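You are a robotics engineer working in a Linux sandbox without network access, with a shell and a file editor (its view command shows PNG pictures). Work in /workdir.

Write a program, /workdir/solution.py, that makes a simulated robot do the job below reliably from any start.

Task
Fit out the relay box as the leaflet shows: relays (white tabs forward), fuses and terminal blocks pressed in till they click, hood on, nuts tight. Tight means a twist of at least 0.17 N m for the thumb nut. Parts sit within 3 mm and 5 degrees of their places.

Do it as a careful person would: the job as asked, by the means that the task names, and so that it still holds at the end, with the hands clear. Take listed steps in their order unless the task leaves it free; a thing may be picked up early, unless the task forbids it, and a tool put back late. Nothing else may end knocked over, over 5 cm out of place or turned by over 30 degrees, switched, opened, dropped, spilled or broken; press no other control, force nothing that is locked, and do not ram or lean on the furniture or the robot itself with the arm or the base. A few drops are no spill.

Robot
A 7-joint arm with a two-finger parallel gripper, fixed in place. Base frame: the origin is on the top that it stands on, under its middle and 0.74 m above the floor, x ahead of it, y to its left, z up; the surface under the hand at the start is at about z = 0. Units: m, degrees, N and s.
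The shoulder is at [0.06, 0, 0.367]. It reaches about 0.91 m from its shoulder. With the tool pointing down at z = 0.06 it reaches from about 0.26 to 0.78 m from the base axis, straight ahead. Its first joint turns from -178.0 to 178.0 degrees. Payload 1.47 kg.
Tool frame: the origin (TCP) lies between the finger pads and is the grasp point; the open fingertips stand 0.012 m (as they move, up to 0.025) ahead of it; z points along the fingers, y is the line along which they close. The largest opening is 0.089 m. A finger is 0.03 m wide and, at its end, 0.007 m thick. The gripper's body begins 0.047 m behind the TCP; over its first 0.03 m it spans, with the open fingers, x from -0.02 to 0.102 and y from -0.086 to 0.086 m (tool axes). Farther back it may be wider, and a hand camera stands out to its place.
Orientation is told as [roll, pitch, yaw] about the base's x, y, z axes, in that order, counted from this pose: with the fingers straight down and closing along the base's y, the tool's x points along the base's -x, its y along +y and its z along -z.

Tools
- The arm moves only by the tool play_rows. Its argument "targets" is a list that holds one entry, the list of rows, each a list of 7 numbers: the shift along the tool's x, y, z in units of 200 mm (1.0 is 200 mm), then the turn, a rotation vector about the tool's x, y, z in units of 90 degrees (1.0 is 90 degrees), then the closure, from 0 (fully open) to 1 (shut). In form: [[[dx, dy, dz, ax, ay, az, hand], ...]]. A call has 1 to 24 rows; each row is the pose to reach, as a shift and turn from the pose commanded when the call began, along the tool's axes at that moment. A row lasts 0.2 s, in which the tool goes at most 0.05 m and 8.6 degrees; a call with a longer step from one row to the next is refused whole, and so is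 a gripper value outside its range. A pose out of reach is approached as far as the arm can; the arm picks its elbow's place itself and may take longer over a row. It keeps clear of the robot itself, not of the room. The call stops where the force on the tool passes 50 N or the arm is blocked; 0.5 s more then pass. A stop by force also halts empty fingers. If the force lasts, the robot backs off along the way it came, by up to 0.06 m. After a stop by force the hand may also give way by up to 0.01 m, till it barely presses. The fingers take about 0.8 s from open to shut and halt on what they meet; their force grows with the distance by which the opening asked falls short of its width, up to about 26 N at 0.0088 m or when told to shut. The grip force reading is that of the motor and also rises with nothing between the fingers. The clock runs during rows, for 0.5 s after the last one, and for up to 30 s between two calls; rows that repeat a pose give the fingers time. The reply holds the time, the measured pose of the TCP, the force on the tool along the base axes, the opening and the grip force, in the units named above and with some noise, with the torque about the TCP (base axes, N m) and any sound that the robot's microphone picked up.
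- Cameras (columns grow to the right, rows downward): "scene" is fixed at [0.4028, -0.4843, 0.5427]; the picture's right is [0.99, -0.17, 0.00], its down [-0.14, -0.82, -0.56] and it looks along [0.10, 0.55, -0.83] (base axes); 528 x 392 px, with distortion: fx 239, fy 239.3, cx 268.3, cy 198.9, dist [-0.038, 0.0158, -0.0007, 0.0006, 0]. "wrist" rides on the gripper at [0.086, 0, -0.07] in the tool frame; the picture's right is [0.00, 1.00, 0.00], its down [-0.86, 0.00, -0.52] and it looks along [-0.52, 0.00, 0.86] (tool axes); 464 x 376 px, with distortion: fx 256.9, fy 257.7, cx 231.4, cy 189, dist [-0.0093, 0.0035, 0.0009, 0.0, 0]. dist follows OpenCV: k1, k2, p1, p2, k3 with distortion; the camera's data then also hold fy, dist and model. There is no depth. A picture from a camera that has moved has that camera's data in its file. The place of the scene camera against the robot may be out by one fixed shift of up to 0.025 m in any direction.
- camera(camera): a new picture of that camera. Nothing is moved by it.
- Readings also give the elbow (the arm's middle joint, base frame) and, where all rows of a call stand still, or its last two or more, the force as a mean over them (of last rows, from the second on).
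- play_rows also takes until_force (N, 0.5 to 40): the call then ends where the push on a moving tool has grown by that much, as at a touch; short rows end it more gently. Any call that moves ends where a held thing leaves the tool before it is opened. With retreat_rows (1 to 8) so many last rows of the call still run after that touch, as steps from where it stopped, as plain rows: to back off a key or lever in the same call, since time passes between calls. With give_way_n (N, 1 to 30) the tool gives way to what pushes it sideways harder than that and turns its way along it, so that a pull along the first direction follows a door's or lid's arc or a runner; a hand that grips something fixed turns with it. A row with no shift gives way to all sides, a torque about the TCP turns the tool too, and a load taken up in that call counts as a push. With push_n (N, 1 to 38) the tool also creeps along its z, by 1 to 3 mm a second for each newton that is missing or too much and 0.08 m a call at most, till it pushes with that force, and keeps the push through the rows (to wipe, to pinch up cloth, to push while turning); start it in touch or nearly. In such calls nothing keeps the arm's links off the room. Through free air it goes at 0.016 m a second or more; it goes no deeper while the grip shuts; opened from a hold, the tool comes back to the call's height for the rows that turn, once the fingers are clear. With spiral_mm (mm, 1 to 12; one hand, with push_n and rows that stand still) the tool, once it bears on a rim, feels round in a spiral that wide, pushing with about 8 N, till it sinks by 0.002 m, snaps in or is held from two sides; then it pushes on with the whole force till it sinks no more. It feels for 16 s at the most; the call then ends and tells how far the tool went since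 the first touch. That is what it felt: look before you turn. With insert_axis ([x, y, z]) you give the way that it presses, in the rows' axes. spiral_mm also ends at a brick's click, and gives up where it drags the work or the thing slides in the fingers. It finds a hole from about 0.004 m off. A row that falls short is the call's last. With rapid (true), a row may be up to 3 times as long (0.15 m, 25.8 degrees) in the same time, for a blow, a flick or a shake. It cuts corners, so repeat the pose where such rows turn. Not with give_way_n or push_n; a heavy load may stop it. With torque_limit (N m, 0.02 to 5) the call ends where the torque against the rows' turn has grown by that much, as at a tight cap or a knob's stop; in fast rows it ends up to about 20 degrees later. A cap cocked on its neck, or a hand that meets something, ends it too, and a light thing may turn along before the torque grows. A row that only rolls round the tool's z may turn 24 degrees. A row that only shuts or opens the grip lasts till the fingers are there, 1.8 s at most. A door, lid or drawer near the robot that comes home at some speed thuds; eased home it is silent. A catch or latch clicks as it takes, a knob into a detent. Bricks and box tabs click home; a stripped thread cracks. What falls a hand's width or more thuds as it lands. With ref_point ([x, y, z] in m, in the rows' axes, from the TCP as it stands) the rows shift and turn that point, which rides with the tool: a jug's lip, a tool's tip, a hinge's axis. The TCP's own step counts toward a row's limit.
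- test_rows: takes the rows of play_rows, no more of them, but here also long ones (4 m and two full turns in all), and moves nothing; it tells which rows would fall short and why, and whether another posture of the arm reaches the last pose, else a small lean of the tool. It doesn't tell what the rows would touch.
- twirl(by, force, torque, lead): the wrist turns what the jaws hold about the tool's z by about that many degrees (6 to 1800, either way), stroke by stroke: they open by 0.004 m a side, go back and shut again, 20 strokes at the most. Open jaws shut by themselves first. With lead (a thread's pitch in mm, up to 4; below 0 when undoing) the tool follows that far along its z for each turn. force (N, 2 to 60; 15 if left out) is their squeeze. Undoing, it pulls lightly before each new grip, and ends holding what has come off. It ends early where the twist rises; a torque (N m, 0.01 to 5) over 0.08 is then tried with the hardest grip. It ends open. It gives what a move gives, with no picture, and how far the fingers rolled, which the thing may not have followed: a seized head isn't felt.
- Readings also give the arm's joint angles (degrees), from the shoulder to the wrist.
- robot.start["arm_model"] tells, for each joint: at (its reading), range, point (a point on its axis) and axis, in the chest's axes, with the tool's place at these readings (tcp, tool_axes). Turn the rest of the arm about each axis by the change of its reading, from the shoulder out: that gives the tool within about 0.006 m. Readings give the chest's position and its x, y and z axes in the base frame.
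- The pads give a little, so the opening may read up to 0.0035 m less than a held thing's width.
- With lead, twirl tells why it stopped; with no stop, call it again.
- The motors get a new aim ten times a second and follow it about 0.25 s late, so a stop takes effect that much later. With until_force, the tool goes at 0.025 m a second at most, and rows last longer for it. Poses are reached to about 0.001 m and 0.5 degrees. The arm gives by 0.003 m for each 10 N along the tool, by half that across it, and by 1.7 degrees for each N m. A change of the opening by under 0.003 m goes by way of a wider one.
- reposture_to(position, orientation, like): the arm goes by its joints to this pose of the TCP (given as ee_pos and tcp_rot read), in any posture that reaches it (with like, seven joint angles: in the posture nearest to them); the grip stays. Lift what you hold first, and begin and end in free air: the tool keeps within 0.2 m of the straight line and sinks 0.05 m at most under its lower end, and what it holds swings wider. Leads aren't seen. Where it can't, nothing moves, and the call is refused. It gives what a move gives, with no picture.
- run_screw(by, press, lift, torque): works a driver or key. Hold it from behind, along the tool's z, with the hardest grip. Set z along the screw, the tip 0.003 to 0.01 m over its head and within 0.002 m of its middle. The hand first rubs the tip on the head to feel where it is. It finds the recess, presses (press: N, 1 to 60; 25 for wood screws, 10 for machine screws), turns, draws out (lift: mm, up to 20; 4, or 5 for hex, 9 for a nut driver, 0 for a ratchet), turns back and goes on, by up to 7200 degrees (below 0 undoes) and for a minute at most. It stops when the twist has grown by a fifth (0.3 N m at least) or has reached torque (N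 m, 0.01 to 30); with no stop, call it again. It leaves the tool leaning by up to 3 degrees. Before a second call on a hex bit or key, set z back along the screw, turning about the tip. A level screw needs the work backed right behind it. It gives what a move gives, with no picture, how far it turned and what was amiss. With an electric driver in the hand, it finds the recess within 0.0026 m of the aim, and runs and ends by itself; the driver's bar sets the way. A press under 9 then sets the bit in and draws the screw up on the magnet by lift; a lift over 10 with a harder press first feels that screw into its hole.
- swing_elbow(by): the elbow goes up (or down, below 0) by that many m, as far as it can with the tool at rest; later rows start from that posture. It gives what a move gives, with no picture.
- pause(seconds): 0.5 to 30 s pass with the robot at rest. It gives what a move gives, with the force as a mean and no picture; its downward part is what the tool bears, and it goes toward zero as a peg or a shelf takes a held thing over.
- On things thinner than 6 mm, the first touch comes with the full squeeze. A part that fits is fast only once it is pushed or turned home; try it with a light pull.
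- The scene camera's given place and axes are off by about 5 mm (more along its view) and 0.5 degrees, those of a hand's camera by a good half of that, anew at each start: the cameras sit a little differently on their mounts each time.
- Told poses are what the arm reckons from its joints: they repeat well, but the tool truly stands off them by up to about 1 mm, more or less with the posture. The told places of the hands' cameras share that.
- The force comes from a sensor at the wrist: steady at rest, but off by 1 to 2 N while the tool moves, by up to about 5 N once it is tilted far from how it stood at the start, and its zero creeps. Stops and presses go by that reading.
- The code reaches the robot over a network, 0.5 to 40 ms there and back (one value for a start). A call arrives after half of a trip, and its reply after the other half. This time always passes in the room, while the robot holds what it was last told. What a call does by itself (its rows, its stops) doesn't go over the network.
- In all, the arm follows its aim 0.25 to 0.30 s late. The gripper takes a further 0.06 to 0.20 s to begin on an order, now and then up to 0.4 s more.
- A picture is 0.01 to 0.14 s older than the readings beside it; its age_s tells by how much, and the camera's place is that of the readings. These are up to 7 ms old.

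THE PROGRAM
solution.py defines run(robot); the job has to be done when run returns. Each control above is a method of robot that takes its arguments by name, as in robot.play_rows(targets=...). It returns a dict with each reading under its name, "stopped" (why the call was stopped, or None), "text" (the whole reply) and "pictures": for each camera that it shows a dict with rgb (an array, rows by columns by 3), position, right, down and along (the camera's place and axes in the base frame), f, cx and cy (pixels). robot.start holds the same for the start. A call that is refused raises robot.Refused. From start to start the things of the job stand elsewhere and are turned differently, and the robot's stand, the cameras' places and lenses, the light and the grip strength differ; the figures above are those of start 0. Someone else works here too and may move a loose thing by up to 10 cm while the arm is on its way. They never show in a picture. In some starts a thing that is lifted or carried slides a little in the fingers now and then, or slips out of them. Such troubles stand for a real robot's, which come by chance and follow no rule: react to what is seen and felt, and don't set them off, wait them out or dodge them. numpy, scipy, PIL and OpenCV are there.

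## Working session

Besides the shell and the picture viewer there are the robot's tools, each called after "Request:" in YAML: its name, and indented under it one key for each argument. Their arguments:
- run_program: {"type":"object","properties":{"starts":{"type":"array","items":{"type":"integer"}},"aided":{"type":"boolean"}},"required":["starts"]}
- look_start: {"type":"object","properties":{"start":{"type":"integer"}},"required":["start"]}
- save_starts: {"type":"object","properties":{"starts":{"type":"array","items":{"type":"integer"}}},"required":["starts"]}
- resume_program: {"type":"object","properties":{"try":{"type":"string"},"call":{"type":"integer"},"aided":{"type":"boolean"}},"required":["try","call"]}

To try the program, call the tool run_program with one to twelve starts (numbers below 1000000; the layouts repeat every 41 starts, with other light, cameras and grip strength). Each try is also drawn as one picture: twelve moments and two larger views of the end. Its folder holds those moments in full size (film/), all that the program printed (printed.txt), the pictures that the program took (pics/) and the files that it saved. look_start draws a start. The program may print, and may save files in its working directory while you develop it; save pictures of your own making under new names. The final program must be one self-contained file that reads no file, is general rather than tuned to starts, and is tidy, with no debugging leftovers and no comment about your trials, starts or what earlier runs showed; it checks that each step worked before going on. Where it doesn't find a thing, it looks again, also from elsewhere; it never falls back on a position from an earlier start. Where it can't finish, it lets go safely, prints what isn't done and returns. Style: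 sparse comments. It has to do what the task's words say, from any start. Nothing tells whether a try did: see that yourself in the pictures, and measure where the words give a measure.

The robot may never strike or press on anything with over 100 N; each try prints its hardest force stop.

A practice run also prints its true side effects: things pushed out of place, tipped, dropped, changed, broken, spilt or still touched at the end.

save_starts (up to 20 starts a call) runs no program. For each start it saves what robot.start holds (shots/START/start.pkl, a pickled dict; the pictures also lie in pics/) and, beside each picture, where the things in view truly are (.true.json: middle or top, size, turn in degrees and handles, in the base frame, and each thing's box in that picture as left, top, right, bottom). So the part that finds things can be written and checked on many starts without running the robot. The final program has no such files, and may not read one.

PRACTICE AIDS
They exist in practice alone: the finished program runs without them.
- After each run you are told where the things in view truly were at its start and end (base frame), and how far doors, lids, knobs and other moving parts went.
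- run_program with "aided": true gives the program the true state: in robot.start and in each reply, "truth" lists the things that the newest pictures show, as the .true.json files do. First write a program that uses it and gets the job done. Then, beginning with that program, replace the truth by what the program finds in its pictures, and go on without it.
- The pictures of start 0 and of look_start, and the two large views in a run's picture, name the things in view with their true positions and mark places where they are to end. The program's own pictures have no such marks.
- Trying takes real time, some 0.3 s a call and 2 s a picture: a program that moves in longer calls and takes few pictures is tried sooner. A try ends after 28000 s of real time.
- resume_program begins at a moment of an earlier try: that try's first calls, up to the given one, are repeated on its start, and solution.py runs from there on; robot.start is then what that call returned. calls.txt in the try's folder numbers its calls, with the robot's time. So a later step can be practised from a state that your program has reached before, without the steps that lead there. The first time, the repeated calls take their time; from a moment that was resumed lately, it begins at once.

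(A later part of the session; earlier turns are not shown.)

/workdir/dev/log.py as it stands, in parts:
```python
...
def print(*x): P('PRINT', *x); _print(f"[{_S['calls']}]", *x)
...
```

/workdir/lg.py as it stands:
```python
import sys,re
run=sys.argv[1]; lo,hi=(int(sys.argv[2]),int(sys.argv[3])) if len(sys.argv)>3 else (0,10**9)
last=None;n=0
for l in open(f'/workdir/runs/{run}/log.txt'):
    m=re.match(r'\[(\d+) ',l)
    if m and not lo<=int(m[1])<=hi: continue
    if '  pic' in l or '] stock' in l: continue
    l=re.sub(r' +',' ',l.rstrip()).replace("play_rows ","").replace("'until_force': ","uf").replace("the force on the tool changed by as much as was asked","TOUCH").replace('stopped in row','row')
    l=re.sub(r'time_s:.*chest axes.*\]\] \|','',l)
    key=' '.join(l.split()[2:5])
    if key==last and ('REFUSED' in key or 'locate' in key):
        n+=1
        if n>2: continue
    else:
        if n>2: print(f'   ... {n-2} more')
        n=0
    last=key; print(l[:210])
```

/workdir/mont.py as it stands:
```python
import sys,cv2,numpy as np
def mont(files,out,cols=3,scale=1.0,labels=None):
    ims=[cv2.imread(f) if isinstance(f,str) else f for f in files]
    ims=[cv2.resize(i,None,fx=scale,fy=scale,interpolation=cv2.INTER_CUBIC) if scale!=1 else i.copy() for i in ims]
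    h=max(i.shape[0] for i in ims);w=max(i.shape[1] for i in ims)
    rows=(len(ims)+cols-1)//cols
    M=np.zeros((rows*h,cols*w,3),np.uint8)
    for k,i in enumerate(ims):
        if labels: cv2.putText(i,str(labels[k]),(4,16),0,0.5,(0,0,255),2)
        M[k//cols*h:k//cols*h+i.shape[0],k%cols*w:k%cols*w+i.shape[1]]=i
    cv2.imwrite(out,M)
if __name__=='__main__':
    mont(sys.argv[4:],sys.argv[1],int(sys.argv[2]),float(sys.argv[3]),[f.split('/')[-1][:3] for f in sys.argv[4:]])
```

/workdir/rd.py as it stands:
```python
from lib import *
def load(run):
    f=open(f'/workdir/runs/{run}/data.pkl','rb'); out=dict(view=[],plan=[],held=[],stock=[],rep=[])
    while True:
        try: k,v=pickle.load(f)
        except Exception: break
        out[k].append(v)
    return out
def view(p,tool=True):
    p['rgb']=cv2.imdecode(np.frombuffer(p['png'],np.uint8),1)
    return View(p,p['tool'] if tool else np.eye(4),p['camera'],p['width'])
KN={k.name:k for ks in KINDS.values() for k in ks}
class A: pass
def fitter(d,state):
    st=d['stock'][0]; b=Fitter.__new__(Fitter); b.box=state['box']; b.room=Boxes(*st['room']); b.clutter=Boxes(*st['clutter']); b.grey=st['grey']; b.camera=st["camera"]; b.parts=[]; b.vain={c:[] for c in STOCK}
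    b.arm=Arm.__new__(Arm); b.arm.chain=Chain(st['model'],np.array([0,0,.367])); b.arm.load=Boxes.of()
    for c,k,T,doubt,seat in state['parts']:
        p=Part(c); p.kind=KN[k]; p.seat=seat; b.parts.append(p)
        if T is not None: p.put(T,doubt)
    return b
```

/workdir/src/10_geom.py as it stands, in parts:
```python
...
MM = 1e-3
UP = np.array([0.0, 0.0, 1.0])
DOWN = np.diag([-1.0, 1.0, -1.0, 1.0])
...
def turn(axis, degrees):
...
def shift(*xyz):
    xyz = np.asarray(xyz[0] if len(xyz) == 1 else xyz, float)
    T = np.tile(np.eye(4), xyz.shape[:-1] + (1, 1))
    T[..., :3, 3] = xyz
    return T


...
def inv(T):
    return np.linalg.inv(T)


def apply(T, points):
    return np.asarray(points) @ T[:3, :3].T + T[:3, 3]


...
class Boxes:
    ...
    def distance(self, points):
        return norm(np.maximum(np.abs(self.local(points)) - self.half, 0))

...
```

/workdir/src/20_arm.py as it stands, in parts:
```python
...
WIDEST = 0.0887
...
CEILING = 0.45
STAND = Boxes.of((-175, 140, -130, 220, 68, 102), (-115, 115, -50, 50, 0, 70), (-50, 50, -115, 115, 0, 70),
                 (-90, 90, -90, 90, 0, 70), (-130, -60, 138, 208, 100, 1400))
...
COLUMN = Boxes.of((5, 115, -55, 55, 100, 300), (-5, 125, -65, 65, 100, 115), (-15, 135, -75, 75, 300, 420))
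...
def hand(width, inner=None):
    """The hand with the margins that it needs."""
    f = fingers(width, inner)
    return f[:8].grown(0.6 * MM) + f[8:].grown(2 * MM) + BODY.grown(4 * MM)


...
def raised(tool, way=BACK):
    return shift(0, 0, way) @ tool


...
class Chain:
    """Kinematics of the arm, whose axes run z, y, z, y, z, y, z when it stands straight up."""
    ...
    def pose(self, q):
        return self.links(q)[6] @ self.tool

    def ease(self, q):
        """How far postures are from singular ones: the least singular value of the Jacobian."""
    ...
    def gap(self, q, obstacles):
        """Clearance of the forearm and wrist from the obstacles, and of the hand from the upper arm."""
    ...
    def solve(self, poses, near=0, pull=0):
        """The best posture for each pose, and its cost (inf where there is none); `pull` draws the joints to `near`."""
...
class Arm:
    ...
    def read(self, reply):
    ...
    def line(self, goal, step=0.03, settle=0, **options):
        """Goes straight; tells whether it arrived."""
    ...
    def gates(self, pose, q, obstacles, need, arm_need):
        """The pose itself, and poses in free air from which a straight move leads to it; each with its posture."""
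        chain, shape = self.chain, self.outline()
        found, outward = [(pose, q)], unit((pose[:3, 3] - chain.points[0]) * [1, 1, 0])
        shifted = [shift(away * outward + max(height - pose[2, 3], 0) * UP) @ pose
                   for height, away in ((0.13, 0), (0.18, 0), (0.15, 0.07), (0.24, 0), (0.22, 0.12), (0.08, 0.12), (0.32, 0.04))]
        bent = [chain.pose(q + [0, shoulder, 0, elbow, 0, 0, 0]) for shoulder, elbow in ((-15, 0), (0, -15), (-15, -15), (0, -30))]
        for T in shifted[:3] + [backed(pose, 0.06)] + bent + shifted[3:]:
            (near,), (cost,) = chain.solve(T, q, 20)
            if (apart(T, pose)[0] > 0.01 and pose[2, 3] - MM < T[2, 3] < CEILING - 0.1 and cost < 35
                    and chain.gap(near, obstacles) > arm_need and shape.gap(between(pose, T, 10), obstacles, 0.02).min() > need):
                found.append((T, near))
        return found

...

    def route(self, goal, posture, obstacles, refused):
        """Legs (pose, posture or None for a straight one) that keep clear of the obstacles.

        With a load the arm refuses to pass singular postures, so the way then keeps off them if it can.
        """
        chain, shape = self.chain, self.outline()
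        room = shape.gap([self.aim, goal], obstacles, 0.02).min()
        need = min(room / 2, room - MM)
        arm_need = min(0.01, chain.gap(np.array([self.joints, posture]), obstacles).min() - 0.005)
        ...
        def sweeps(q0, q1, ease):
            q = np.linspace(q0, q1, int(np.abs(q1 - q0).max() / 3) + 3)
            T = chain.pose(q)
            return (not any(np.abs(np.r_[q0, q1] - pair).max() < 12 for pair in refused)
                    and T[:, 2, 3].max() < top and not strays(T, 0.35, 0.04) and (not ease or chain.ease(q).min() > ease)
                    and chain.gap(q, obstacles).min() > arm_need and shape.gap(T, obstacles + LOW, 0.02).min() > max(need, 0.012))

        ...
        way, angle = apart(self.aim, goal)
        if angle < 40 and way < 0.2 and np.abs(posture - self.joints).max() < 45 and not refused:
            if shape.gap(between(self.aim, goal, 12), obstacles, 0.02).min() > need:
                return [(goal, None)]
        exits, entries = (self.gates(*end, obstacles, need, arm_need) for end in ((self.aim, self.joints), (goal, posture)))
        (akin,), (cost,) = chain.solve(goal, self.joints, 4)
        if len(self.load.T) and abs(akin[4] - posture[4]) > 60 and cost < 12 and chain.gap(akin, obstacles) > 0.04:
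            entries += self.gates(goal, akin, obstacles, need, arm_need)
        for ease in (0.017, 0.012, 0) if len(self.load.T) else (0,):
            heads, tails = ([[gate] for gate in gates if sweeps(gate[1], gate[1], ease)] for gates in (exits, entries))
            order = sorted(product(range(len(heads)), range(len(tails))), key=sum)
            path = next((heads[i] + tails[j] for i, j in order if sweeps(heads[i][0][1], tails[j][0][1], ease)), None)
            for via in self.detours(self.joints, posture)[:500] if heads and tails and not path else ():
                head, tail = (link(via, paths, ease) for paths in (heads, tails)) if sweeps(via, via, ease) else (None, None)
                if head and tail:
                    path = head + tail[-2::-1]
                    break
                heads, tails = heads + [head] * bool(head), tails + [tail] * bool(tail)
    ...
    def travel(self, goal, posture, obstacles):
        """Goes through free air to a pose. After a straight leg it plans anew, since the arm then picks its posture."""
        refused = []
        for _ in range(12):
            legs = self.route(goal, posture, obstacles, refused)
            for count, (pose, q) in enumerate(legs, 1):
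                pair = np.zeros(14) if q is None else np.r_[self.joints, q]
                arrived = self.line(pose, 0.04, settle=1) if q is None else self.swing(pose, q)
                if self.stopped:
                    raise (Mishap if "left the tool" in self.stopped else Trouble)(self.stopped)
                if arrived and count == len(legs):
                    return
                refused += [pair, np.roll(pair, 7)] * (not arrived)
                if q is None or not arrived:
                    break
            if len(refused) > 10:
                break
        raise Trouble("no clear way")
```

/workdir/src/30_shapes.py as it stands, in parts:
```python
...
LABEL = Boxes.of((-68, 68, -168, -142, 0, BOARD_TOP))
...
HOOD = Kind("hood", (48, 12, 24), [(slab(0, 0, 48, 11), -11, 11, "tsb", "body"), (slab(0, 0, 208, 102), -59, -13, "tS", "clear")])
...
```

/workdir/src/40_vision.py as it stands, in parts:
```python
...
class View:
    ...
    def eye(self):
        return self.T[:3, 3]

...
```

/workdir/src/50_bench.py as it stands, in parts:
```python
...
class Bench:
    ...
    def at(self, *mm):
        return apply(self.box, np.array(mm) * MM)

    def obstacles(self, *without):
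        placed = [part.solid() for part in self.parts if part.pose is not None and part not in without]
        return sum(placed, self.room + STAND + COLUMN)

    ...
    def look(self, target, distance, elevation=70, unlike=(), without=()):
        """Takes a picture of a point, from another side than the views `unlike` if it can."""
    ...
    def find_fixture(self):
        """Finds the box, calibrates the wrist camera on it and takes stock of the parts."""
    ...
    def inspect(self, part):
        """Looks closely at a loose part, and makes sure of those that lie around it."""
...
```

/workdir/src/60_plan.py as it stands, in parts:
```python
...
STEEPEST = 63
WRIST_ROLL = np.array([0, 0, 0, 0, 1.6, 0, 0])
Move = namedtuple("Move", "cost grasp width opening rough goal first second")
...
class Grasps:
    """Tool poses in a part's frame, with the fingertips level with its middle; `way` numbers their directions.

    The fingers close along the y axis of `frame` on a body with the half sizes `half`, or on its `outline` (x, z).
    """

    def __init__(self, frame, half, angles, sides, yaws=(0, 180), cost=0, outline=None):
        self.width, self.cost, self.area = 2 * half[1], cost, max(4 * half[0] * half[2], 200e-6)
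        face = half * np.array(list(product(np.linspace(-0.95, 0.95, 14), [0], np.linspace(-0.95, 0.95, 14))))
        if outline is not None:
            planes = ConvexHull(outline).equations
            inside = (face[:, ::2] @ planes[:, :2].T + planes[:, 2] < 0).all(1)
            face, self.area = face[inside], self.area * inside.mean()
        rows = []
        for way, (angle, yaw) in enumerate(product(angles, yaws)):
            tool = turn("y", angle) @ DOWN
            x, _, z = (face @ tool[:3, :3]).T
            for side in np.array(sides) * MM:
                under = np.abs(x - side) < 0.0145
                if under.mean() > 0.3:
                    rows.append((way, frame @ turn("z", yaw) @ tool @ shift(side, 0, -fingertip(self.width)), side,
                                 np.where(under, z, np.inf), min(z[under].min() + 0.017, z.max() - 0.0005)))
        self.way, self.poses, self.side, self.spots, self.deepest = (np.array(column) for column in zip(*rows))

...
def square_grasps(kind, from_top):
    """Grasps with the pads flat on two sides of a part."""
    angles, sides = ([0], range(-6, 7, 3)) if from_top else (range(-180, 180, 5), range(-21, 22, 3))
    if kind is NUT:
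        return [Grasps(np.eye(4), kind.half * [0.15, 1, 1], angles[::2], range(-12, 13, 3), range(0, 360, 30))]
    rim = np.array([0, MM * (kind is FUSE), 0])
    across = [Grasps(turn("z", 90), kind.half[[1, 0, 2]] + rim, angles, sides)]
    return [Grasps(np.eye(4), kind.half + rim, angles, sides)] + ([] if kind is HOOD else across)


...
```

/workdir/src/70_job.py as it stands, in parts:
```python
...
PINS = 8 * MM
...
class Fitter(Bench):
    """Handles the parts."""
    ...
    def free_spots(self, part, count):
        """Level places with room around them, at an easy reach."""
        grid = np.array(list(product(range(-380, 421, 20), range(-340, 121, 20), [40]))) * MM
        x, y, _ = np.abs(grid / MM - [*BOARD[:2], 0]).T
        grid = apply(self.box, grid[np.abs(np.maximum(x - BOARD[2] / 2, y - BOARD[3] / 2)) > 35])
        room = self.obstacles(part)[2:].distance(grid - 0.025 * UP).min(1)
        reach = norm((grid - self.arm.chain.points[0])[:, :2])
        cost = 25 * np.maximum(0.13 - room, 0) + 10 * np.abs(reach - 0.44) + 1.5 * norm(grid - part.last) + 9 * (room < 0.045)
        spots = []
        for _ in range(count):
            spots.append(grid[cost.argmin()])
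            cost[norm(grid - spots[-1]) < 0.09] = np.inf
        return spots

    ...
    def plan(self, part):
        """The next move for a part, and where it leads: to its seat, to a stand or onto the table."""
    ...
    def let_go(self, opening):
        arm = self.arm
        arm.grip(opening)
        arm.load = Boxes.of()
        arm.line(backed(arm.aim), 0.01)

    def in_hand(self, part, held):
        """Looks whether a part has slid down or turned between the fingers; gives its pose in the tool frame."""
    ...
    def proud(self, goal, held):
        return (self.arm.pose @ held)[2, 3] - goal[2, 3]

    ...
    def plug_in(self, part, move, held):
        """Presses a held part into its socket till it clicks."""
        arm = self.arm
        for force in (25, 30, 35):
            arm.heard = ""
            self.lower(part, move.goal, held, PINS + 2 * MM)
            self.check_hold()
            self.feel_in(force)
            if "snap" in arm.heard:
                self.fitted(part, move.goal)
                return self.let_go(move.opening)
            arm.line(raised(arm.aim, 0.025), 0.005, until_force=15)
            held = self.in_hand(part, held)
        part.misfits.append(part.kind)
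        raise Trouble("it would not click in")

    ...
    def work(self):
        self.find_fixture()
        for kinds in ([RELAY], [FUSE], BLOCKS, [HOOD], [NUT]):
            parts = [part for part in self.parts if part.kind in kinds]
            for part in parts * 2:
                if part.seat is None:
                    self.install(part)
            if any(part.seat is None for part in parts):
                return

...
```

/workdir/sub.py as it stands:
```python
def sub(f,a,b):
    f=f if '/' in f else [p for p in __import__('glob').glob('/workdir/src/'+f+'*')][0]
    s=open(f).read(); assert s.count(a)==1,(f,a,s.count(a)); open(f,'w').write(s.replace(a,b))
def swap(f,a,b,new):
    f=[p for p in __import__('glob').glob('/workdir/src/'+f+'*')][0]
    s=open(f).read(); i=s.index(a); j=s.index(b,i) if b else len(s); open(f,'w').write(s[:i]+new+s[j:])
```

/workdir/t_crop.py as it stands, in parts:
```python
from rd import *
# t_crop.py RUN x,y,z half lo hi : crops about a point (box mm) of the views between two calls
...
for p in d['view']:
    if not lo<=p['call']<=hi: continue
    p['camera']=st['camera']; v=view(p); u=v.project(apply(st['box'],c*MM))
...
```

View /workdir/v/m.png

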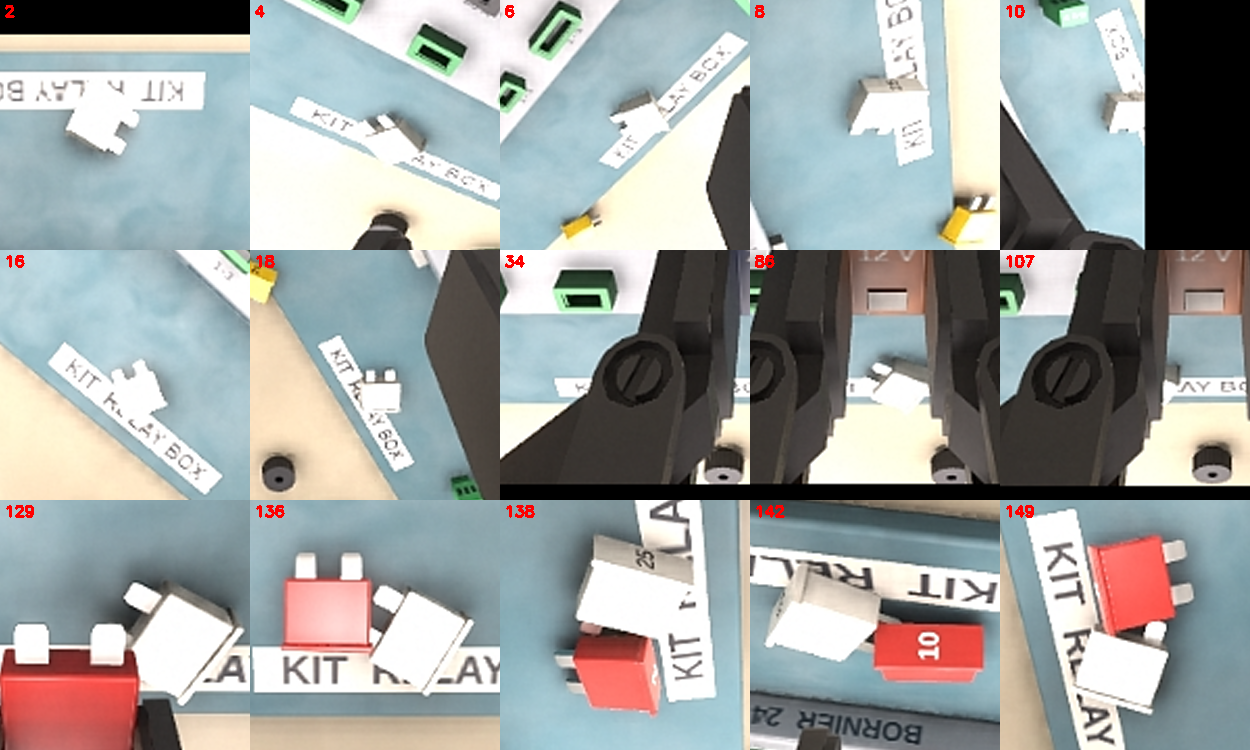

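```bash
cd /workdir; export OMP_NUM_THREADS=1 OPENBLAS_NUM_THREADS=1; cat > /tmp/t.py <<'E'
import sys; sys.path.insert(0,'/workdir')
from rd import *
np.set_printoptions(precision=0,suppress=True,linewidth=220)
d=load('020_start96'); ch=Chain(d['stock'][0]['model'],np.array([0,0,.367]))
for r in d['rep']:
    if 325<r['call']<356: 
        q=np.linspace(r['q0'],r['like'],20); print(r['call'],r['held'],r['q0'],np.array(r['like']),r.get('q1'),'%.1f'%(ch.ease(q).min()*1e3), ch.pose(q[-1])[:3,3]*1e3)
st=[p for p in d['plan'] if 320<p['call']<336][0]; b=fitter(d,st); m,w=b.plan(b.parts[st['part']]); print(w,m.cost,m.first,m.second,ch.ease(np.array([m.first,m.second]))*1e3)
for s in (20,61,102,143,24,106,147):
    try: st=pickle.load(open(f'shots/{s}/start.pkl','rb')); print(s,np.array(st['ee_pos'])*1e3,st['joint angles'])
    except Exception as e: pass
E
python /tmp/t.py; sed -n '/^336 /,/^352 /p' runs/020_start96/calls.txt | cut -c1-60 | paste - - - -; python lg.py 020_start111 355 440 | cut -c1-170 | grep -v "in hand\|uf3\|uf15"
```

```text
327 0 [ 64.  28.   9. 122.  -8.  45.  -1.] [ 65.  18.  11. 142. -46.  24. -62.] [ 63.  18.  13. 142. -47.  24. -61.] 28.6 [166. 389.  91.]
330 0 [ 63.  18.  13. 142. -47.  24. -61.] [ 117.   12.  -42.  165.   -3.  -20. -162.] [ 119.   12.  -45.  165.   -5.  -20. -160.] 12.3 [180. 369. 130.]
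343 4 [ 118.   55.  -81.   81. -106.  -54.  -40.] [110.  59. -73.  91. -94. -48. -12.] [110.  58. -72.  91. -94. -46. -12.] 23.9 [284. 601. 225.]
344 4 [110.  58. -72.  91. -94. -46. -12.] [107.  57. -66.  99. -77. -44.  26.] [105.  53. -61. 100. -79. -40.  24.] 21.0 [285. 615. 203.]
345 4 [105.  53. -61. 100. -79. -40.  24.] [104.  40. -55. 102. -47. -24.  56.] None 16.3 [339. 676. 362.]
348 4 [105.  68. -68.  56. -82. -50.  39.] [ 94.  63. -54.  82. -62. -30.  69.] None 13.9 [355. 702. 210.]
349 4 [105.  68. -68.  56. -82. -50.  39.] [104.  66. -62.  61. -75. -43.  56.] [104.  66. -62.  61. -75. -43.  55.] 15.2 [120. 778. 283.]
350 4 [104.  66. -62.  61. -75. -43.  55.] [101.  68. -62.  70. -63. -30.  59.] [100.  66. -58.  72. -62. -28.  55.] 12.4 [266. 771. 253.]
351 4 [100.  66. -58.  72. -62. -28.  55.] [ 87.  53. -55.  89. -46.  -4. 101.] None 11.8 [573. 583. 308.]
354 4 [ 69.  68.   4.  51. -58.   2.   4.] [ 92.  43.   5.  94. -29.  62. -38.] [ 91.  43.   6.  94. -30.  62. -38.] 17.5 [ 80. 539.  98.]
stand 13.66873450645903 [  99.   27.  -23.  161.   -5.  -33. -158.] [ 75.  38. -26. 134. -24.  62. 158.] [30. 54.]
20 [ 366. -333.  252.] [-44.8, 2.0, -2.7, 127.5, 0.1, 50.5, 132.4]
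102 [456. -80. 277.] [-99.1, -50.8, 73.9, 131.3, 50.4, 75.1, 129.2]
143 [  85. -472.  285.] [-85.8, 3.1, -1.2, 120.5, 0.1, 56.5, 93.0]
24 [ 394. -260.  261.] [-39.8, -3.9, 1.9, 132.9, 0.2, 51.1, 142.0]
106 [430. 318. 302.] [33.5, 4.8, 7.3, 115.5, -0.7, 59.8, -138.7]
147 [473. 248. 262.] [8.8, 7.1, 22.8, 120.4, -3.3, 53.0, -146.4]
336 600.6 s play_rows	337 603.4 s play_rows	338 605.1 s play_rows	339 607.8 s play_rows
340 610.4 s play_rows	341 613.2 s play_rows	342 615.6 s play_rows	343 617.9 s reposture_to
344 619.6 s reposture_to	345 621.5 s play_rows	346 624.3 s play_rows	347 626.0 s reposture_to
348 627.1 s reposture_to	349 629.0 s play_rows	350 630.5 s pause	351 632.7 s reposture_to
352 637.1 s play_rows			
[360 588s] {'push_n': 25, 'spiral_mm': 4} [-74.6 -54.1 62.2] F [1.2 1.3 0.5] w32.4 row 3: it sank and bears again, or is held from two sides; the c [-0.0005, -0.0009, -0.
[365 606s] {'push_n': 30, 'spiral_mm': 4} [-75.9 -52.5 62.3] F [ 0.2 -0.1 2.2] w32.4 row 3: it sank and bears again, or is held from two sides; the c [0.0, 0.0011, -0.000
[370 624s] {'push_n': 35, 'spiral_mm': 4} [-74.4 -53.5 62.8] F [0.1 0.1 2.7] w32.4 row 3: it sank and bears again, or is held from two sides; the c [0.0, -0.0013, -0.0002
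[372 626s] PRINT 6-way block: it would not click in
[373 629s] pause {'seconds': 1} [-74.7 -53.6 87.3] F [ 0.3 -0.3 0.2] w32.4
[383 643s] locate green 4 q0.70 [ 156.7 -255.8 18.5] lean 0 2 from 2
[387 652s] locate green 4 q0.82 [ 161.9 -264.1 16.7] lean 0 2 from 10
[387 652s] shown black nut 0.21 s0.53 [0. 0. 0. 0. 0. 0.]
[387 652s] PLAN 4-way block seat c5 w13+8 tilt 0/0 [ 161.9 -264.1 16.7] -> [ 80. -53. 45.5]
[391 659s] shown 4-way block 1.0 s0.67 [ 0.4 0.1 0. 0. -0. 0.1]
[393 663s] {uf4} [ 162.2 -263.7 35. ] F [ 0.2 -0.1 0.4] w20.4
[395 666s] {uf7} [ 162.1 -263.4 75.3] F [ 0. -0.1 0. ] w13.3
[395 666s] took w13.3 [ 0.1 0. 0. 0.2 0. -0. ]
[401 690s] {'push_n': 25, 'spiral_mm': 4} [ 81.5 -53.6 71.7] F [1.2 0.3 7.6] w12.7 [-0.0002, -0.0007, 0.0001]
[406 712s] {'push_n': 30, 'spiral_mm': 4} [ 83.9 -51.3 71.7] F [ 1.8 -1. 6.7] w12.7 [0.0035, -0.0009, 0.0001]
[411 734s] {'push_n': 35, 'spiral_mm': 4} [ 81.2 -53. 71.6] F [ 0.3 -0.2 8.3] w12.7 [0.0001, -0.0005, 0.0001]
[413 735s] PRINT 4-way block: it would not click in
[414 737s] pause {'seconds': 1} [ 78.8 -54.7 92.4] F [ 0.2 -0.3 -0.2] w12.7
[424 751s] locate green 6 q0.83 [ 157.8 -256.2 17.5] lean 0 2 from 1
[428 758s] locate green 6 q0.81 [ 157.9 -256.2 16.5] lean 0 2 from 1
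[428 758s] PLAN 6-way block seat c5 w13+8 tilt 0/0 [ 157.9 -256.2 16.5] -> [-75. -53. 45.5]
[432 766s] shown 6-way block 1.0 s0.70 [-0. 0.7 0. 0. 0. -0.3]
[434 769s] {uf4} [ 157.7 -256.1 35.3] F [ 0.2 -0.1 0.2] w21.2
[436 772s] {uf7} [ 157.5 -255.4 74.9] F [ 0.1 0. -0.2] w13.3
[436 772s] took w13.3 [-0.3 0. 0.5 0.1 0.1 0.3]
```

```bash
cd /workdir; export OMP_NUM_THREADS=1 OPENBLAS_NUM_THREADS=1; python lg.py 020_start111 335 372 | cut -c1-270; grep -n "push_n': 25" runs/020_start111/log.txt | sed 's/  */ /g' | cut -c1-260 | sed -n '9,16p'; sed -n 1,100p src/30_shapes.py; python t_crop.py 020_start111 -75,-53,50 70 350 440
```

```text
[335 542s] in hand [0. 0. 0. 0. 0. 0.] w12.7
[337 545s] {uf3} [ 29.2 -52.8 73.2] F [ 0.3 -0.4 0.3] w12.7
[338 547s] {'push_n': 25, 'spiral_mm': 4} [ 29.2 -52.5 64.4] F [0. 0.3 1.4] w12.7 row 3: it sank and bears again, or is held from two sides; the c snap [-0.0001, 0.0002, -0.0007]
[346 557s] locate green 6 q0.74 [229. 129.3 23.7] lean 0 2 from 1
[346 557s] PLAN 6-way block seat c7 w32+8 tilt 0/0 [229. 129.3 23.7] -> [-75. -53. 45.5]
[349 562s] shown 6-way block 1.0 s0.69 [ 0.2 0.1 0. 0. -0. 0. ]
[351 566s] {uf4} [229.1 129.5 40.4] F [ 0.4 -0.2 0.1] w40.0
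[353 569s] {uf7} [228.8 129.2 80.6] F [ 0.5 -0.1 0.1] w32.4
[353 569s] took w32.4 [ 0.1 0. -0.4 -0. 0.2 -0. ]
[357 575s] in hand [0. 0. 0. 0. 0. 0.] w32.4
[359 579s] {uf3} [-74.8 -53.4 71.8] F [ 0.4 -0.1 0.1] w32.4
[360 588s] {'push_n': 25, 'spiral_mm': 4} [-74.6 -54.1 62.2] F [1.2 1.3 0.5] w32.4 row 3: it sank and bears again, or is held from two sides; the c [-0.0005, -0.0009, -0.0005]
[361 589s] {uf15} [-75. -54.8 87.1] F [ 0.2 -0.3 -0.2] w32.4
[362 589s] in hand [0. 0. 0. 0. 0. 0.] w32.4
[364 593s] {uf3} [-74.8 -53.2 72.3] F [ 0.4 -0.1 0.4] w32.4
[365 606s] {'push_n': 30, 'spiral_mm': 4} [-75.9 -52.5 62.3] F [ 0.2 -0.1 2.2] w32.4 row 3: it sank and bears again, or is held from two sides; the c [0.0, 0.0011, -0.0006]
[366 608s] {uf15} [-75.9 -52.5 87.3] F [ 0.6 -0.1 -0.1] w32.4
[367 608s] in hand [0. 0. 0. 0. 0. 0.] w32.4
[369 611s] {uf3} [-74.4 -53. 71.8] F [ 0.4 -0.1 0.2] w32.4
[370 624s] {'push_n': 35, 'spiral_mm': 4} [-74.4 -53.5 62.8] F [0.1 0.1 2.7] w32.4 row 3: it sank and bears again, or is held from two sides; the c [0.0, -0.0013, -0.0002]
[371 626s] {uf15} [-74.8 -53.7 87.4] F [ 0.4 -0.3 0.3] w32.4
[372 626s] in hand [0. 0. 0. 0. 0. 0.] w32.4
[372 626s] PRINT 6-way block: it would not click in
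221:[338 547s] play_rows {'push_n': 25, 'spiral_mm': 4} [ 29.2 -52.5 64.4] F [0. 0.3 1.4] w12.7 stopped in row 3: it sank and bears again, or is held from two sides; the c snap [-0.0001, 0.0002, -0.0007] 
234:[360 588s] play_rows {'push_n': 25, 'spiral_mm': 4} [-74.6 -54.1 62.2] F [1.2 1.3 0.5] w32.4 stopped in row 3: it sank and bears again, or is held from two sides; the c [-0.0005, -0.0009, -0.0005] 
267:[401 690s] play_rows {'push_n': 25, 'spiral_mm': 4} [ 81.5 -53.6 71.7] F [1.2 0.3 7.6] w12.7 [-0.0002, -0.0007, 0.0001] 
299:[442 781s] play_rows {'push_n': 25, 'spiral_mm': 4} [-74.8 -53.1 64.2] F [ 0. 0. -0.1] w12.7 stopped in row 3: it sank and bears again, or is held from two sides; the c snap [-0.0002, 0.0, -0.0008] 
313:[462 810s] play_rows {'push_n': 25, 'spiral_mm': 4} [-15.7 -52.9 65.4] F [-0.3 0. 1.1] w12.7 stopped in row 3: it sank and bears again, or is held from two sides; the c snap [0.0004, -0.0004, -0.001] 
339:[501 870s] play_rows {'push_n': 25, 'spiral_mm': 4} [ 80.2 -53.1 64.2] F [ 0. -0.2 1.1] w12.7 stopped in row 3: it sank and bears again, or is held from two sides; the c snap [-0.0003, 0.0003, -0.0007] 
# ---------------------------------------------------------------- the things

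def slab(x, y, a, b):
    return np.array([x, y]) + np.array([[-a, -b], [a, -b], [a, b], [-a, b]]) / 2


def ring(x, y, radius, count):
    a = np.arange(count) * 2 * np.pi / count
    return np.c_[x + radius * np.cos(a), y + radius * np.sin(a)]


def outlines(prisms):
    """The edges of upright prisms (outline, bottom, top, which): two ends, two normals, whether only an outline.

    t, b and s choose the top, bottom and side edges; capitals count only where they are an outline.
    """
    for outline, z0, z1, which in prisms:
        low, high = (np.c_[outline, np.full(len(outline), z)] for z in (z0, z1))
        side = unit(np.cross(np.roll(low, -1, 0) - low, UP))
        for i in range(len(low)):
            for key, *edge in (("t", high[i - 1], high[i], side[i - 1], UP), ("b", low[i - 1], low[i], side[i - 1], -UP),
                               ("s", low[i], high[i], side[i - 1], side[i])):
                if key in which.lower():
                    yield *edge, key not in which


class Shape:
    """Points along edges, and the boxes that make up the solid."""

    def __init__(self, edges, solid, step=2.5):
        self.solid, rows = solid, []
        for a, b, m, n, outline in edges:
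            count = max(1, int(norm(b - a) / step))
            rows += [[*(a + u / (count + 1) * (b - a)) * MM, *unit(b - a), *m, *n, outline] for u in range(1, count + 1)]
        self.points, self.tangents, self.left, self.right, outline = np.split(np.array(rows), [3, 6, 9, 12], 1)
        self.outline = outline[:, 0] > 0

    def visible(self, eyes):
        """Indices of eye and point, for each point that an eye sees."""
        d = unit(eyes[:, None] - self.points)
        a, b = (d * self.left).sum(-1), (d * self.right).sum(-1)
        least = np.minimum(a, b)
        k, i = np.nonzero(np.where(self.outline, a * b < 0, (np.maximum(a, b) > 0) & ((least < 0) | (least > 0.12))))
        free = ~self.solid.hide(eyes[k], self.points[i] + d[k, i] * MM)
        return k[free], i[free]


def spans(prisms):
    return Boxes.of(*[(o[:, 0].min(), o[:, 0].max(), o[:, 1].min(), o[:, 1].max(), z0, z1) for o, z0, z1, _ in prisms])


# Outlines of the open fingers, as the wrist camera sees them.
FINGERTIPS = Shape([(np.array(a) * [1, side, 1], np.array(b) * [1, side, 1], -UP, -UP, False) for side in (-1, 1)
                    for a, b in (((9, 44.35, 10.4), (-9, 44.35, 10.4)), ((-14.2, 44.35, 6), (-14.2, 44.35, -22)),
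                                 ((15.4, 51.8, 6), (15.4, 51.8, -8)), ((14.3, 46.8, 11), (14.3, 50.2, 11)))], Boxes.of(), 1)

# The fixture, in the frame of the box: x to the right, y to the back, z up from the table.
BOARD_TOP, BASE_TOP, NEST_TOP, SOCKET_TOP, STUD_TOP = 8, 27, 17, 37, 85
BOARD = (0, -20, 800, 320)
SOCKET_X = (-54, -18, 18, 54)
RELAY_Y, FUSE_Y, HEADER_Y = 43, -3, -53
HEADER_X = {6: -75, 3: -22, 5: 29, 4: 80}
STUDS = ((-87, 17), (87, 17))
NESTS = {"relay": [(165 + 50 * k, 55, 19, 26) for k in range(4)],
         "fuse": [(165 + 50 * k, -20, 12, 30) for k in range(4)],
         **{ways: [(135 + 60 * k, -110, 8 + 5.08 * ways, 16)] for k, ways in enumerate((3, 5, 4, 6))}}
SOCKETS = ([(slab(x, RELAY_Y, 17.8, 29.7), BASE_TOP, SOCKET_TOP, "TSB") for x in SOCKET_X]
           + [(slab(x, FUSE_Y, 13.7, 27.6), BASE_TOP, SOCKET_TOP, "TSB") for x in SOCKET_X]
           + [(slab(x, HEADER_Y, 5.6 + 5.08 * ways, 13.8), BASE_TOP, SOCKET_TOP, "TSB") for ways, x in HEADER_X.items()])
PRISMS = ([(slab(0, 0, 219.5, 149.5), BOARD_TOP, BASE_TOP, "t")] + SOCKETS
          + [(slab(*nest), BOARD_TOP, NEST_TOP, "t") for row in NESTS.values() for nest in row]
          + [(ring(*stud, r, 12), z0, z1, "S") for stud in STUDS for r, z0, z1 in ((4.5, BASE_TOP, 73), (2.4, 73, STUD_TOP))])
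FIXTURE = Shape(outlines(PRISMS), spans(PRISMS), 3)
TABLE = Boxes.of((-2000, 2000, -2000, 2000, -100, 0))
FLOORS = TABLE + Boxes.of((-400, 400, -180, 140, 0, BOARD_TOP)) + FIXTURE.solid[:1]
BRACKETS = Boxes.of(*[(a * 94, a * 118.5, b * 59, b * 83.5, BOARD_TOP, NEST_TOP) for a in (-1, 1) for b in (-1, 1)])
# The tub, the label feeder and its label, the blocks beside it, the wall and what hangs on it.
NEIGHBOURS = Boxes.of((-665, -416, 5, 326, 0, 125), (439, 561, -149, -29, 0, 76), (445, 555, -178, -140, 62, 82),
                      (540, 900, -400, -100, 0, 80), (-2000, 2000, 362, 500, 0, 1500), (-2000, 2000, 160, 500, 480, 1500))
EASEL = shift(0, 0.155, 0) @ turn("x", 63)
LEAFLET = Boxes.of((-215, 215, -4, 300, -60, 5), (-215, 215, 30, 200, -170, -60))
LABEL = Boxes.of((-68, 68, -168, -142, 0, BOARD_TOP))


PAINTS = ("body", "metal", "tab")


class Kind:
    """A sort of part, z up, with its origin in the middle of its body. Pieces are prisms and their paints."""

    def __init__(self, name, size, pieces, solid=None):
        self.name, self.half = name, np.array(size) * MM / 2
        prisms = [piece[:4] for piece in pieces if piece[4] in ("body", "metal", "clear")]
        self.shape = Shape(outlines(piece[:4] for piece in pieces), spans(prisms) if solid is None else solid, 2)
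        self.corners = np.array([(*p, z) for outline, *heights, _ in prisms for p in outline for z in heights]) * MM
        self.rests = ConvexHull(self.corners).equations
        spots = [(*spot, paint) for *prism, paint in pieces if paint in PAINTS for spot in faces(*prism[:3])]
        self.skin = Shape([(p - n / 100, p + n / 100, n, n, False) for p, n, _, _ in spots], self.shape.solid)
        self.area = np.array([area for _, _, area, _ in spots])
        self.paint = np.array([PAINTS.index(paint) for *_, paint in spots])
```

View /workdir/v/m.png

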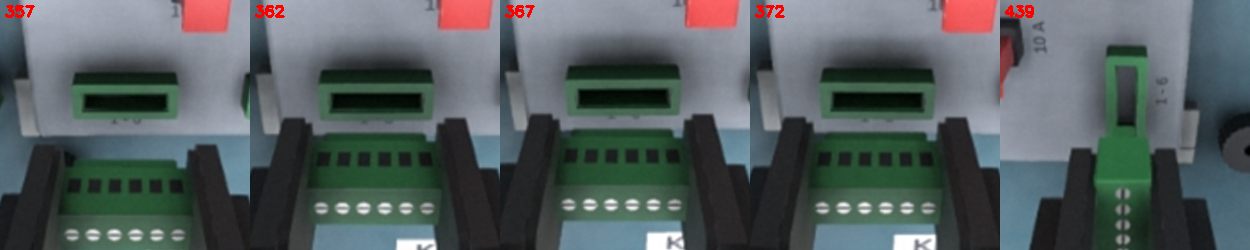

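```bash
cd /workdir; cat > /tmp/e4.py <<'E'
import sys; sys.path.insert(0,'/workdir')
from sub import *
sub('30','(-2000, 2000, 160, 500, 480, 1500))','(-2000, 2000, 170, 500, 690, 1500))')
sub('20','''(0.08, 0.12), (0.32, 0.04))]''','''(0.08, 0.12), (0.32, 0.04), (0.2, -0.1))]''')
sub('20','''        shifted = [shift(away * outward + max(height - pose[2, 3], 0) * UP) @ pose
                   for height, away in ((0.13, 0), (0.18, 0), (0.15, 0.07), (0.24, 0), (0.22, 0.12), (0.08, 0.12), (0.32, 0.04), (0.2, -0.1))]''',
'''        ways = ((0.13, 0), (0.18, 0), (0.15, 0.07), (0.24, 0), (0.22, 0.12), (0.08, 0.12), (0.32, 0.04), (0.2, -0.1))
        shifted = [shift(away * outward + max(height - pose[2, 3], 0) * UP) @ pose for height, away in ways]''')
sub('20','''pose[2, 3] - MM < T[2, 3] < CEILING - 0.1 and''','''-MM < T[2, 3] - pose[2, 3] < max(0.35 - pose[2, 3], MM) and''')
sub('20','''def route(self, goal, posture, obstacles, refused):''','''def route(self, goal, posture, obstacles, refused, underway):''')
sub('20','''        for ease in (0.017, 0.012, 0) if len(self.load.T) else (0,):
            heads, tails = ([[gate] for gate in gates if sweeps(gate[1], gate[1], ease)] for gates in (exits, entries))''',
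'''        for ease, starts in product((0.017, 0.012, 0) if len(self.load.T) else (0,), [exits[:1]] * underway + [exits]):
            heads, tails = ([[gate] for gate in gates if sweeps(gate[1], gate[1], ease)] for gates in (starts, entries))''')
sub('20','''        for _ in range(12):
            legs = self.route(goal, posture, obstacles, refused)''','''        for attempt in range(12):
            legs = self.route(goal, posture, obstacles, refused, attempt > 1)''')
sub('60','WRIST_ROLL = np.array([0, 0, 0, 0, 1.6, 0, 0])','WRIST_ROLL = np.array([0, 0, 0, 0, 1.6, 0, 0.4])')
sub('60','''yaws=(0, 180), cost=0, outline=None):''','''yaws=(0, 180), cost=0, outline=None, short=0.5 * MM):''')
sub('60','z.max() - 0.0005)','z.max() - short)')
sub('60','''or on its `outline` (x, z).
''','''or on its `outline` (x, z),
    and stop `short` of its far end.
''')
sub('60','''    across = [Grasps(turn("z", 90), kind.half[[1, 0, 2]] + rim, angles, sides)]
    return [Grasps(np.eye(4), kind.half + rim, angles, sides)] + ([] if kind is HOOD else across)''',
'''    frames = [(np.eye(4), kind.half), (turn("z", 90), kind.half[[1, 0, 2]])][:1 if kind is HOOD else 2]
    return [Grasps(frame, half + rim, angles, sides, short=(2.5 if from_top else 0.5) * MM) for frame, half in frames]''')
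sub('70','''                return self.let_go(move.opening)
            arm.line(raised(arm.aim, 0.025), 0.005, until_force=15)
            held = self.in_hand(part, held)
        part.misfits.append(part.kind)''','''                return self.let_go(move.opening)
            entered = self.proud(move.goal, held) < PINS / 2
            arm.line(raised(arm.aim, 0.025), 0.005, until_force=15)
            held = self.in_hand(part, held)
        part.misfits += [] if entered else [part.kind]''')
sub('70','''room = self.obstacles(part)[2:].distance(''','''room = (self.obstacles(part)[2:] + LABEL.at(self.box)).distance(''')
sub('70','''        self.find_fixture()
''','''        self.find_fixture()
        for part in self.parts:
            if part.pose is None or part.colour == "white":
                with suppress(Trouble):
                    self.inspect(part)
''')
E
python /tmp/e4.py; cat > t_first.py <<'E'
from lib import *
import glob
class Go(Exception): pass
class R:
    Refused=KeyError
    def __init__(s,st): s.start=st
    def play_rows(s,targets,**k):
        if np.abs(np.array(targets)[0,:,:6]).max()<1e-6: return s.start
        raise Go('rows')
    def reposture_to(s,**k): raise Go('swing')
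for f in sorted(glob.glob('shots/*/start.pkl'))[int(sys.argv[1])::2]:
    st=pickle.load(open(f,'rb')); b=Fitter(R(st)); t=time.time()
    try: b.find_fixture()
    except Go as e: out=str(e)
    except Trouble as e: out='TROUBLE '+str(e)
    a=b.arm; o=b.obstacles()
    print(f.split('/')[1],out,apply(inv(b.box),a.pose[:3,3]).round(2),'%.0f %.0f %.1fs'%(hand(a.width).gap(a.pose,o,.1)[0]*1e3,a.chain.gap(a.joints,o)*1e3,time.time()-t),'' if len(b.room.T)>1 else 'NOBOARD',flush=True)
E
export OMP_NUM_THREADS=1 OPENBLAS_NUM_THREADS=1; (python t_first.py 0 > a.txt 2>&1 & python t_first.py 1 > b.txt 2>&1; wait); cat a.txt b.txt | sed 's/  */ /g' | paste - - 
```

```text
0 swing [ 0.01 -0.35 0.27] 100 31 0.8s 	10 swing [ 0.23 -0.16 0.3 ] 100 122 0.8s 
106 swing [-0.25 0.19 0.3 ] 56 78 0.8s 	12 swing [ 0.16 -0.15 0.27] 100 125 0.8s 
124 swing [ 0.17 -0.1 0.33] 100 99 0.8s 	126 swing [-0.1 0.02 0.31] 100 117 0.8s 
128 rows [0.02 0.1 0.25] 100 113 0.7s 	13 swing [0.35 0.04 0.34] 100 76 0.8s 
131 swing [ 0.14 -0.29 0.32] 100 46 0.8s 	133 swing [ 0.24 -0.25 0.31] 100 121 0.8s 
135 swing [ 0.01 -0.02 0.34] 100 112 0.8s 	137 rows [ 0.06 -0.11 0.31] 100 103 0.7s 
139 swing [-0.07 -0.01 0.31] 100 114 0.8s 	140 swing [ 0.03 -0.04 0.27] 100 101 0.8s 
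142 rows [-0.15 0.11 0.27] 100 84 0.7s 	144 swing [-0.11 0.01 0.31] 100 82 0.7s 
146 rows [0.01 0.05 0.35] 100 94 0.7s 	148 swing [-0.18 0. 0.33] 83 117 0.9s 
15 rows [0.08 0.01 0.33] 100 109 0.7s 	151 swing [-0.16 0.12 0.33] 100 63 0.8s 
153 swing [ 0.21 -0.19 0.34] 100 115 0.8s 	155 swing [ 0.07 -0.21 0.35] 100 77 0.7s 
157 swing [ 0.14 -0.26 0.27] 100 118 0.8s 	159 swing [ 0.1 -0.33 0.35] 100 45 0.8s 
160 swing [0.16 0.07 0.29] 100 86 0.8s 	162 swing [-0.04 0.01 0.26] 100 115 0.8s 
18 swing [ 0.07 -0.33 0.33] 100 76 0.8s 	2 swing [-0.21 0.11 0.35] 100 54 0.7s 
21 swing [-0. -0.22 0.36] 100 113 0.7s 	23 rows [ 0.01 -0.02 0.36] 100 107 0.7s 
25 swing [ 0.05 -0.08 0.27] 100 98 0.8s 	27 swing [-0.26 0.05 0.34] 100 90 0.7s 
29 swing [-0.15 0.18 0.29] 56 95 0.8s 	30 rows [ 0.18 -0.03 0.27] 100 124 0.7s 
32 swing [ 0.05 -0.14 0.3 ] 100 88 0.8s 	34 swing [ 0.21 -0.24 0.25] 100 99 0.8s 
36 swing [-0.04 0.04 0.33] 100 110 0.8s 	38 swing [-0.19 0.06 0.3 ] 100 88 0.8s 
4 swing [-0.31 0.18 0.27] 82 106 0.7s 	41 swing [-0.06 -0.11 0.36] 100 102 0.8s 
5 swing [-0.11 0.16 0.31] 77 75 0.8s 	7 rows [ 0.03 -0.01 0.29] 100 14 0.7s 
9 rows [ 0.02 -0.01 0.31] 100 83 0.7s 	1 swing [-0.1 0.17 0.34] 85 40 1.0s 
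102 swing [-0.25 0.13 0.28] 100 100 0.8s 	11 rows [-0.07 0.07 0.33] 100 76 0.8s 
123 swing [-0.01 -0.24 0.3 ] 100 -4 0.8s 	125 swing [ 0.16 -0.15 0.27] 100 124 0.8s 
127 swing [-0.09 -0.02 0.28] 100 95 0.8s 	129 rows [-0.04 -0.04 0.35] 100 117 0.7s 
130 swing [-0.22 0.13 0.31] 100 80 0.8s 	132 swing [ 0.13 -0.23 0.3 ] 100 115 0.8s 
134 rows [-0. 0.02 0.31] 100 81 0.7s 	136 rows [-0.12 -0.12 0.27] 100 124 0.8s 
138 swing [0.08 0.09 0.25] 100 99 0.8s 	14 swing [-0.09 -0.34 0.28] 100 32 0.8s 
141 rows [ 0.09 -0.08 0.27] 100 125 0.7s 	143 swing [ 0.14 -0.25 0.29] 100 123 0.8s 
145 swing [ 0.21 -0.35 0.31] 100 113 0.8s 	147 swing [-0.18 0.14 0.26] 77 122 0.8s 
149 swing [ 0.01 -0.25 0.26] 100 96 0.8s 	150 swing [-0.27 0.1 0.3 ] 100 83 0.8s 
152 swing [-0.16 0. 0.36] 93 113 0.8s 	154 swing [ 0.12 -0.36 0.3 ] 100 90 0.8s 
156 swing [ 0.1 -0.32 0.3 ] 100 63 0.7s 	158 swing [ 0.22 -0.16 0.34] 100 89 0.7s 
16 swing [-0.2 0.16 0.26] 57 118 0.8s 	161 swing [ 0.28 -0.27 0.36] 100 117 0.8s 
17 swing [-0.05 0.01 0.28] 100 121 0.8s 	19 swing [ 0.18 -0.11 0.28] 100 96 0.8s 
20 rows [0.01 0.02 0.25] 100 126 0.8s 	22 swing [ 0.23 -0.43 0.26] 100 91 0.7s 
24 swing [ 0.13 -0.24 0.26] 100 120 0.8s 	26 swing [-0.08 -0.05 0.29] 100 118 0.7s 
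28 swing [ 0.19 -0.11 0.27] 100 124 0.7s 	3 swing [ 0.15 -0.34 0.27] 100 124 0.7s 
31 swing [ 0.07 -0.34 0.32] 100 15 0.7s 	33 swing [ 0.02 -0.04 0.3 ] 100 100 0.8s 
35 rows [-0.07 0.11 0.34] 100 60 0.8s 	37 swing [0.28 0.18 0.31] 77 72 0.8s 
39 swing [-0.17 0.06 0.29] 100 122 0.8s 	40 swing [-0.19 0.09 0.31] 100 96 0.8s 
42 swing [ 0.27 -0.14 0.28] 100 124 0.9s 	6 swing [-0.09 -0.33 0.35] 100 106 0.8s 
8 rows [0.03 0.02 0.3 ] 100 113 0.7s 	
```

```bash
cd /workdir; cat > t_first2.py <<'E'
exec(open('t_first.py').read().split('for f in')[0])
rng=np.random.default_rng(int(sys.argv[1])); n=bad=0
for s in range(123+int(sys.argv[1]),163,2):
    st=pickle.load(open(f'shots/{s}/start.pkl','rb')); b=Fitter(R(st)); a=b.arm
    try: b.find_fixture()
    except Go: pass
    for k in range(25):
        T=shift(b.at(rng.uniform(-380,380),rng.choice([rng.uniform(-450,220),rng.uniform(150,230)]),rng.uniform(240,375)))@turn('z',rng.uniform(-180,180))@DOWN
        (q,),(c,)=a.chain.solve(T)
        if c>4 or a.chain.gap(q,STAND+COLUMN)<-.005 or hand(WIDEST).gap(T,STAND+COLUMN)[0]<.005: continue
        a.pose=a.aim=T; a.joints=q; n+=1; t=time.time()
        try: b.look(b.at(0,0,90),.24,80)
        except Go: pass
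        except Trouble: bad+=1; o=b.obstacles(); print(s,apply(inv(b.box),T[:3,3]),q,hand(a.width).gap(T,o,.1)[0]*1e3,a.chain.gap(q,o)*1e3,time.time()-t,flush=True)
print(n,bad)
E
export OMP_NUM_THREADS=1 OPENBLAS_NUM_THREADS=1; (timeout 500 python t_first2.py 0 > a.txt 2>&1 & timeout 500 python t_first2.py 1 > b.txt 2>&1; wait); cat a.txt b.txt; python lg.py 020_start99 528 560 | cut -c1-200;  python lg.py 020_start118 536 552 | cut -c1-200
```

```text
356 0
158 [-0.34 -0.4   0.37] [157.18 -61.84   8.15 154.23   7.18  87.38 142.  ] 10.456014874319003 39.27019930018664 317.6863670349121
386 1
[529 888s] in hand [0. 0. 0. 0. 0. 0.] w12.1
[531 891s] {uf3} [ 0.4 17.1 125. ] F [-0.2 -0.2 -2.2] w12.1
[532 893s] {uf3} [ 1. 17.7 122. ] F [-0.2 0. -1.1] w12.1 row 5: TOUCH; th
[533 894s] pause {'seconds': 0.8} [ 0.8 17.2 121.8] F [-0.4 -0.3 -1.4] w12.1
[533 894s] proud 15.2 off [ 0.7 0.2 15.2 0.2 -0.2 -0. ]
[534 911s] {'push_n': 5, 'spiral_mm': 4} [ 0.1 16.7 120.8] F [ 0. -3.2 2.3] w12.8 [-0.0009, 0.0, -0.0006]
[534 911s] proud 14.2 off [-0.5 -0.2 14.2 0.4 1.2 -2.2]
[535 912s] in hand [0. 0. 0. 0. 0. 0.] w12.1
[537 915s] {uf3} [ 0.2 17.5 124. ] F [-0.8 -1.4 -0.2] w12.1
[538 916s] {uf3} [ -0.2 17.4 122.8] F [-0.3 -0.3 -2.2] w12.1 row 2: TOUCH; th
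[539 917s] pause {'seconds': 0.8} [ -0.2 17.2 123.2] F [-2.3 -1.9 -0.5] w12.1
[539 917s] proud 16.6 off [-0.4 0.2 16.6 0.1 0.1 -0.9]
[540 925s] {'push_n': 5, 'spiral_mm': 4} [ 0.9 16.5 121.2] F [ 0.2 0.6 -2.1] w12.1 row 3: it sank and bears again, or is held from two sides; the c [0.0, -0.0011, -0.0016]
[540 925s] proud 14.6 off [ 0.7 -0.3 14.6 0.7 -0. -1. ]
[541 927s] in hand [0. 0. 0. 0. 0. 0.] w12.1
[543 929s] {uf3} [ 0.1 17.1 123.8] F [-0.3 -0.4 -2.3] w12.1
[544 930s] {uf3} [ 1. 17.3 121. ] F [-0.3 -0.4 -2.1] w12.1 row 4: TOUCH; th
[545 932s] pause {'seconds': 0.8} [ 1.1 17.5 121.3] F [-0.4 -0.3 -2.2] w12.1
[545 932s] proud 14.7 off [ 0.9 0.5 14.7 -0. -0.2 -0.1]
[546 947s] {'push_n': 5, 'spiral_mm': 4} [ -0.4 16. 120.2] F [-0.9 -0.2 -0.8] w12.1 row 3: it sank and bears again, or is held from two sides; the c [-0.0024, 0.0, -0.0003]
[546 947s] proud 13.6 off [-0.6 -0.6 13.6 1.3 -0.2 0.8]
[547 948s] in hand [0. 0. 0. 0. 0. 0.] w12.1
[547 948s] PRINT hood: it would not go on
[548 950s] pause {'seconds': 1} [ 0.4 15.9 145.5] F [-0.2 -0.6 -2.3] w12.1
[552 958s] {uf3} [ 160.6 -260.2 100.5] F [-0.4 -0.3 -2.2] w12.1 row 14: TOUCH; t
[559 966s] locate hood hood q0.70 [ 160.5 -260.8 63.6] lean 2 2 from 16
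[541 877s] locate black nut q0.74 [-174.5 -168.6 17.5] lean 0 2 from 1
[541 877s] PLAN black nut seat c9 w24+8 tilt 0/0 [-174.5 -168.6 17.5] -> [-87. 17. 84.]
[546 887s] shown black nut 0.98 s0.63 [-0.1 -0.2 0. 0. -0. 0. ]
[548 889s] {uf4} [-174.1 -168.7 63.6] F [-0.9 0.2 0.5] w32.7
[549 890s] PRINT black nut: the fingers met something
```

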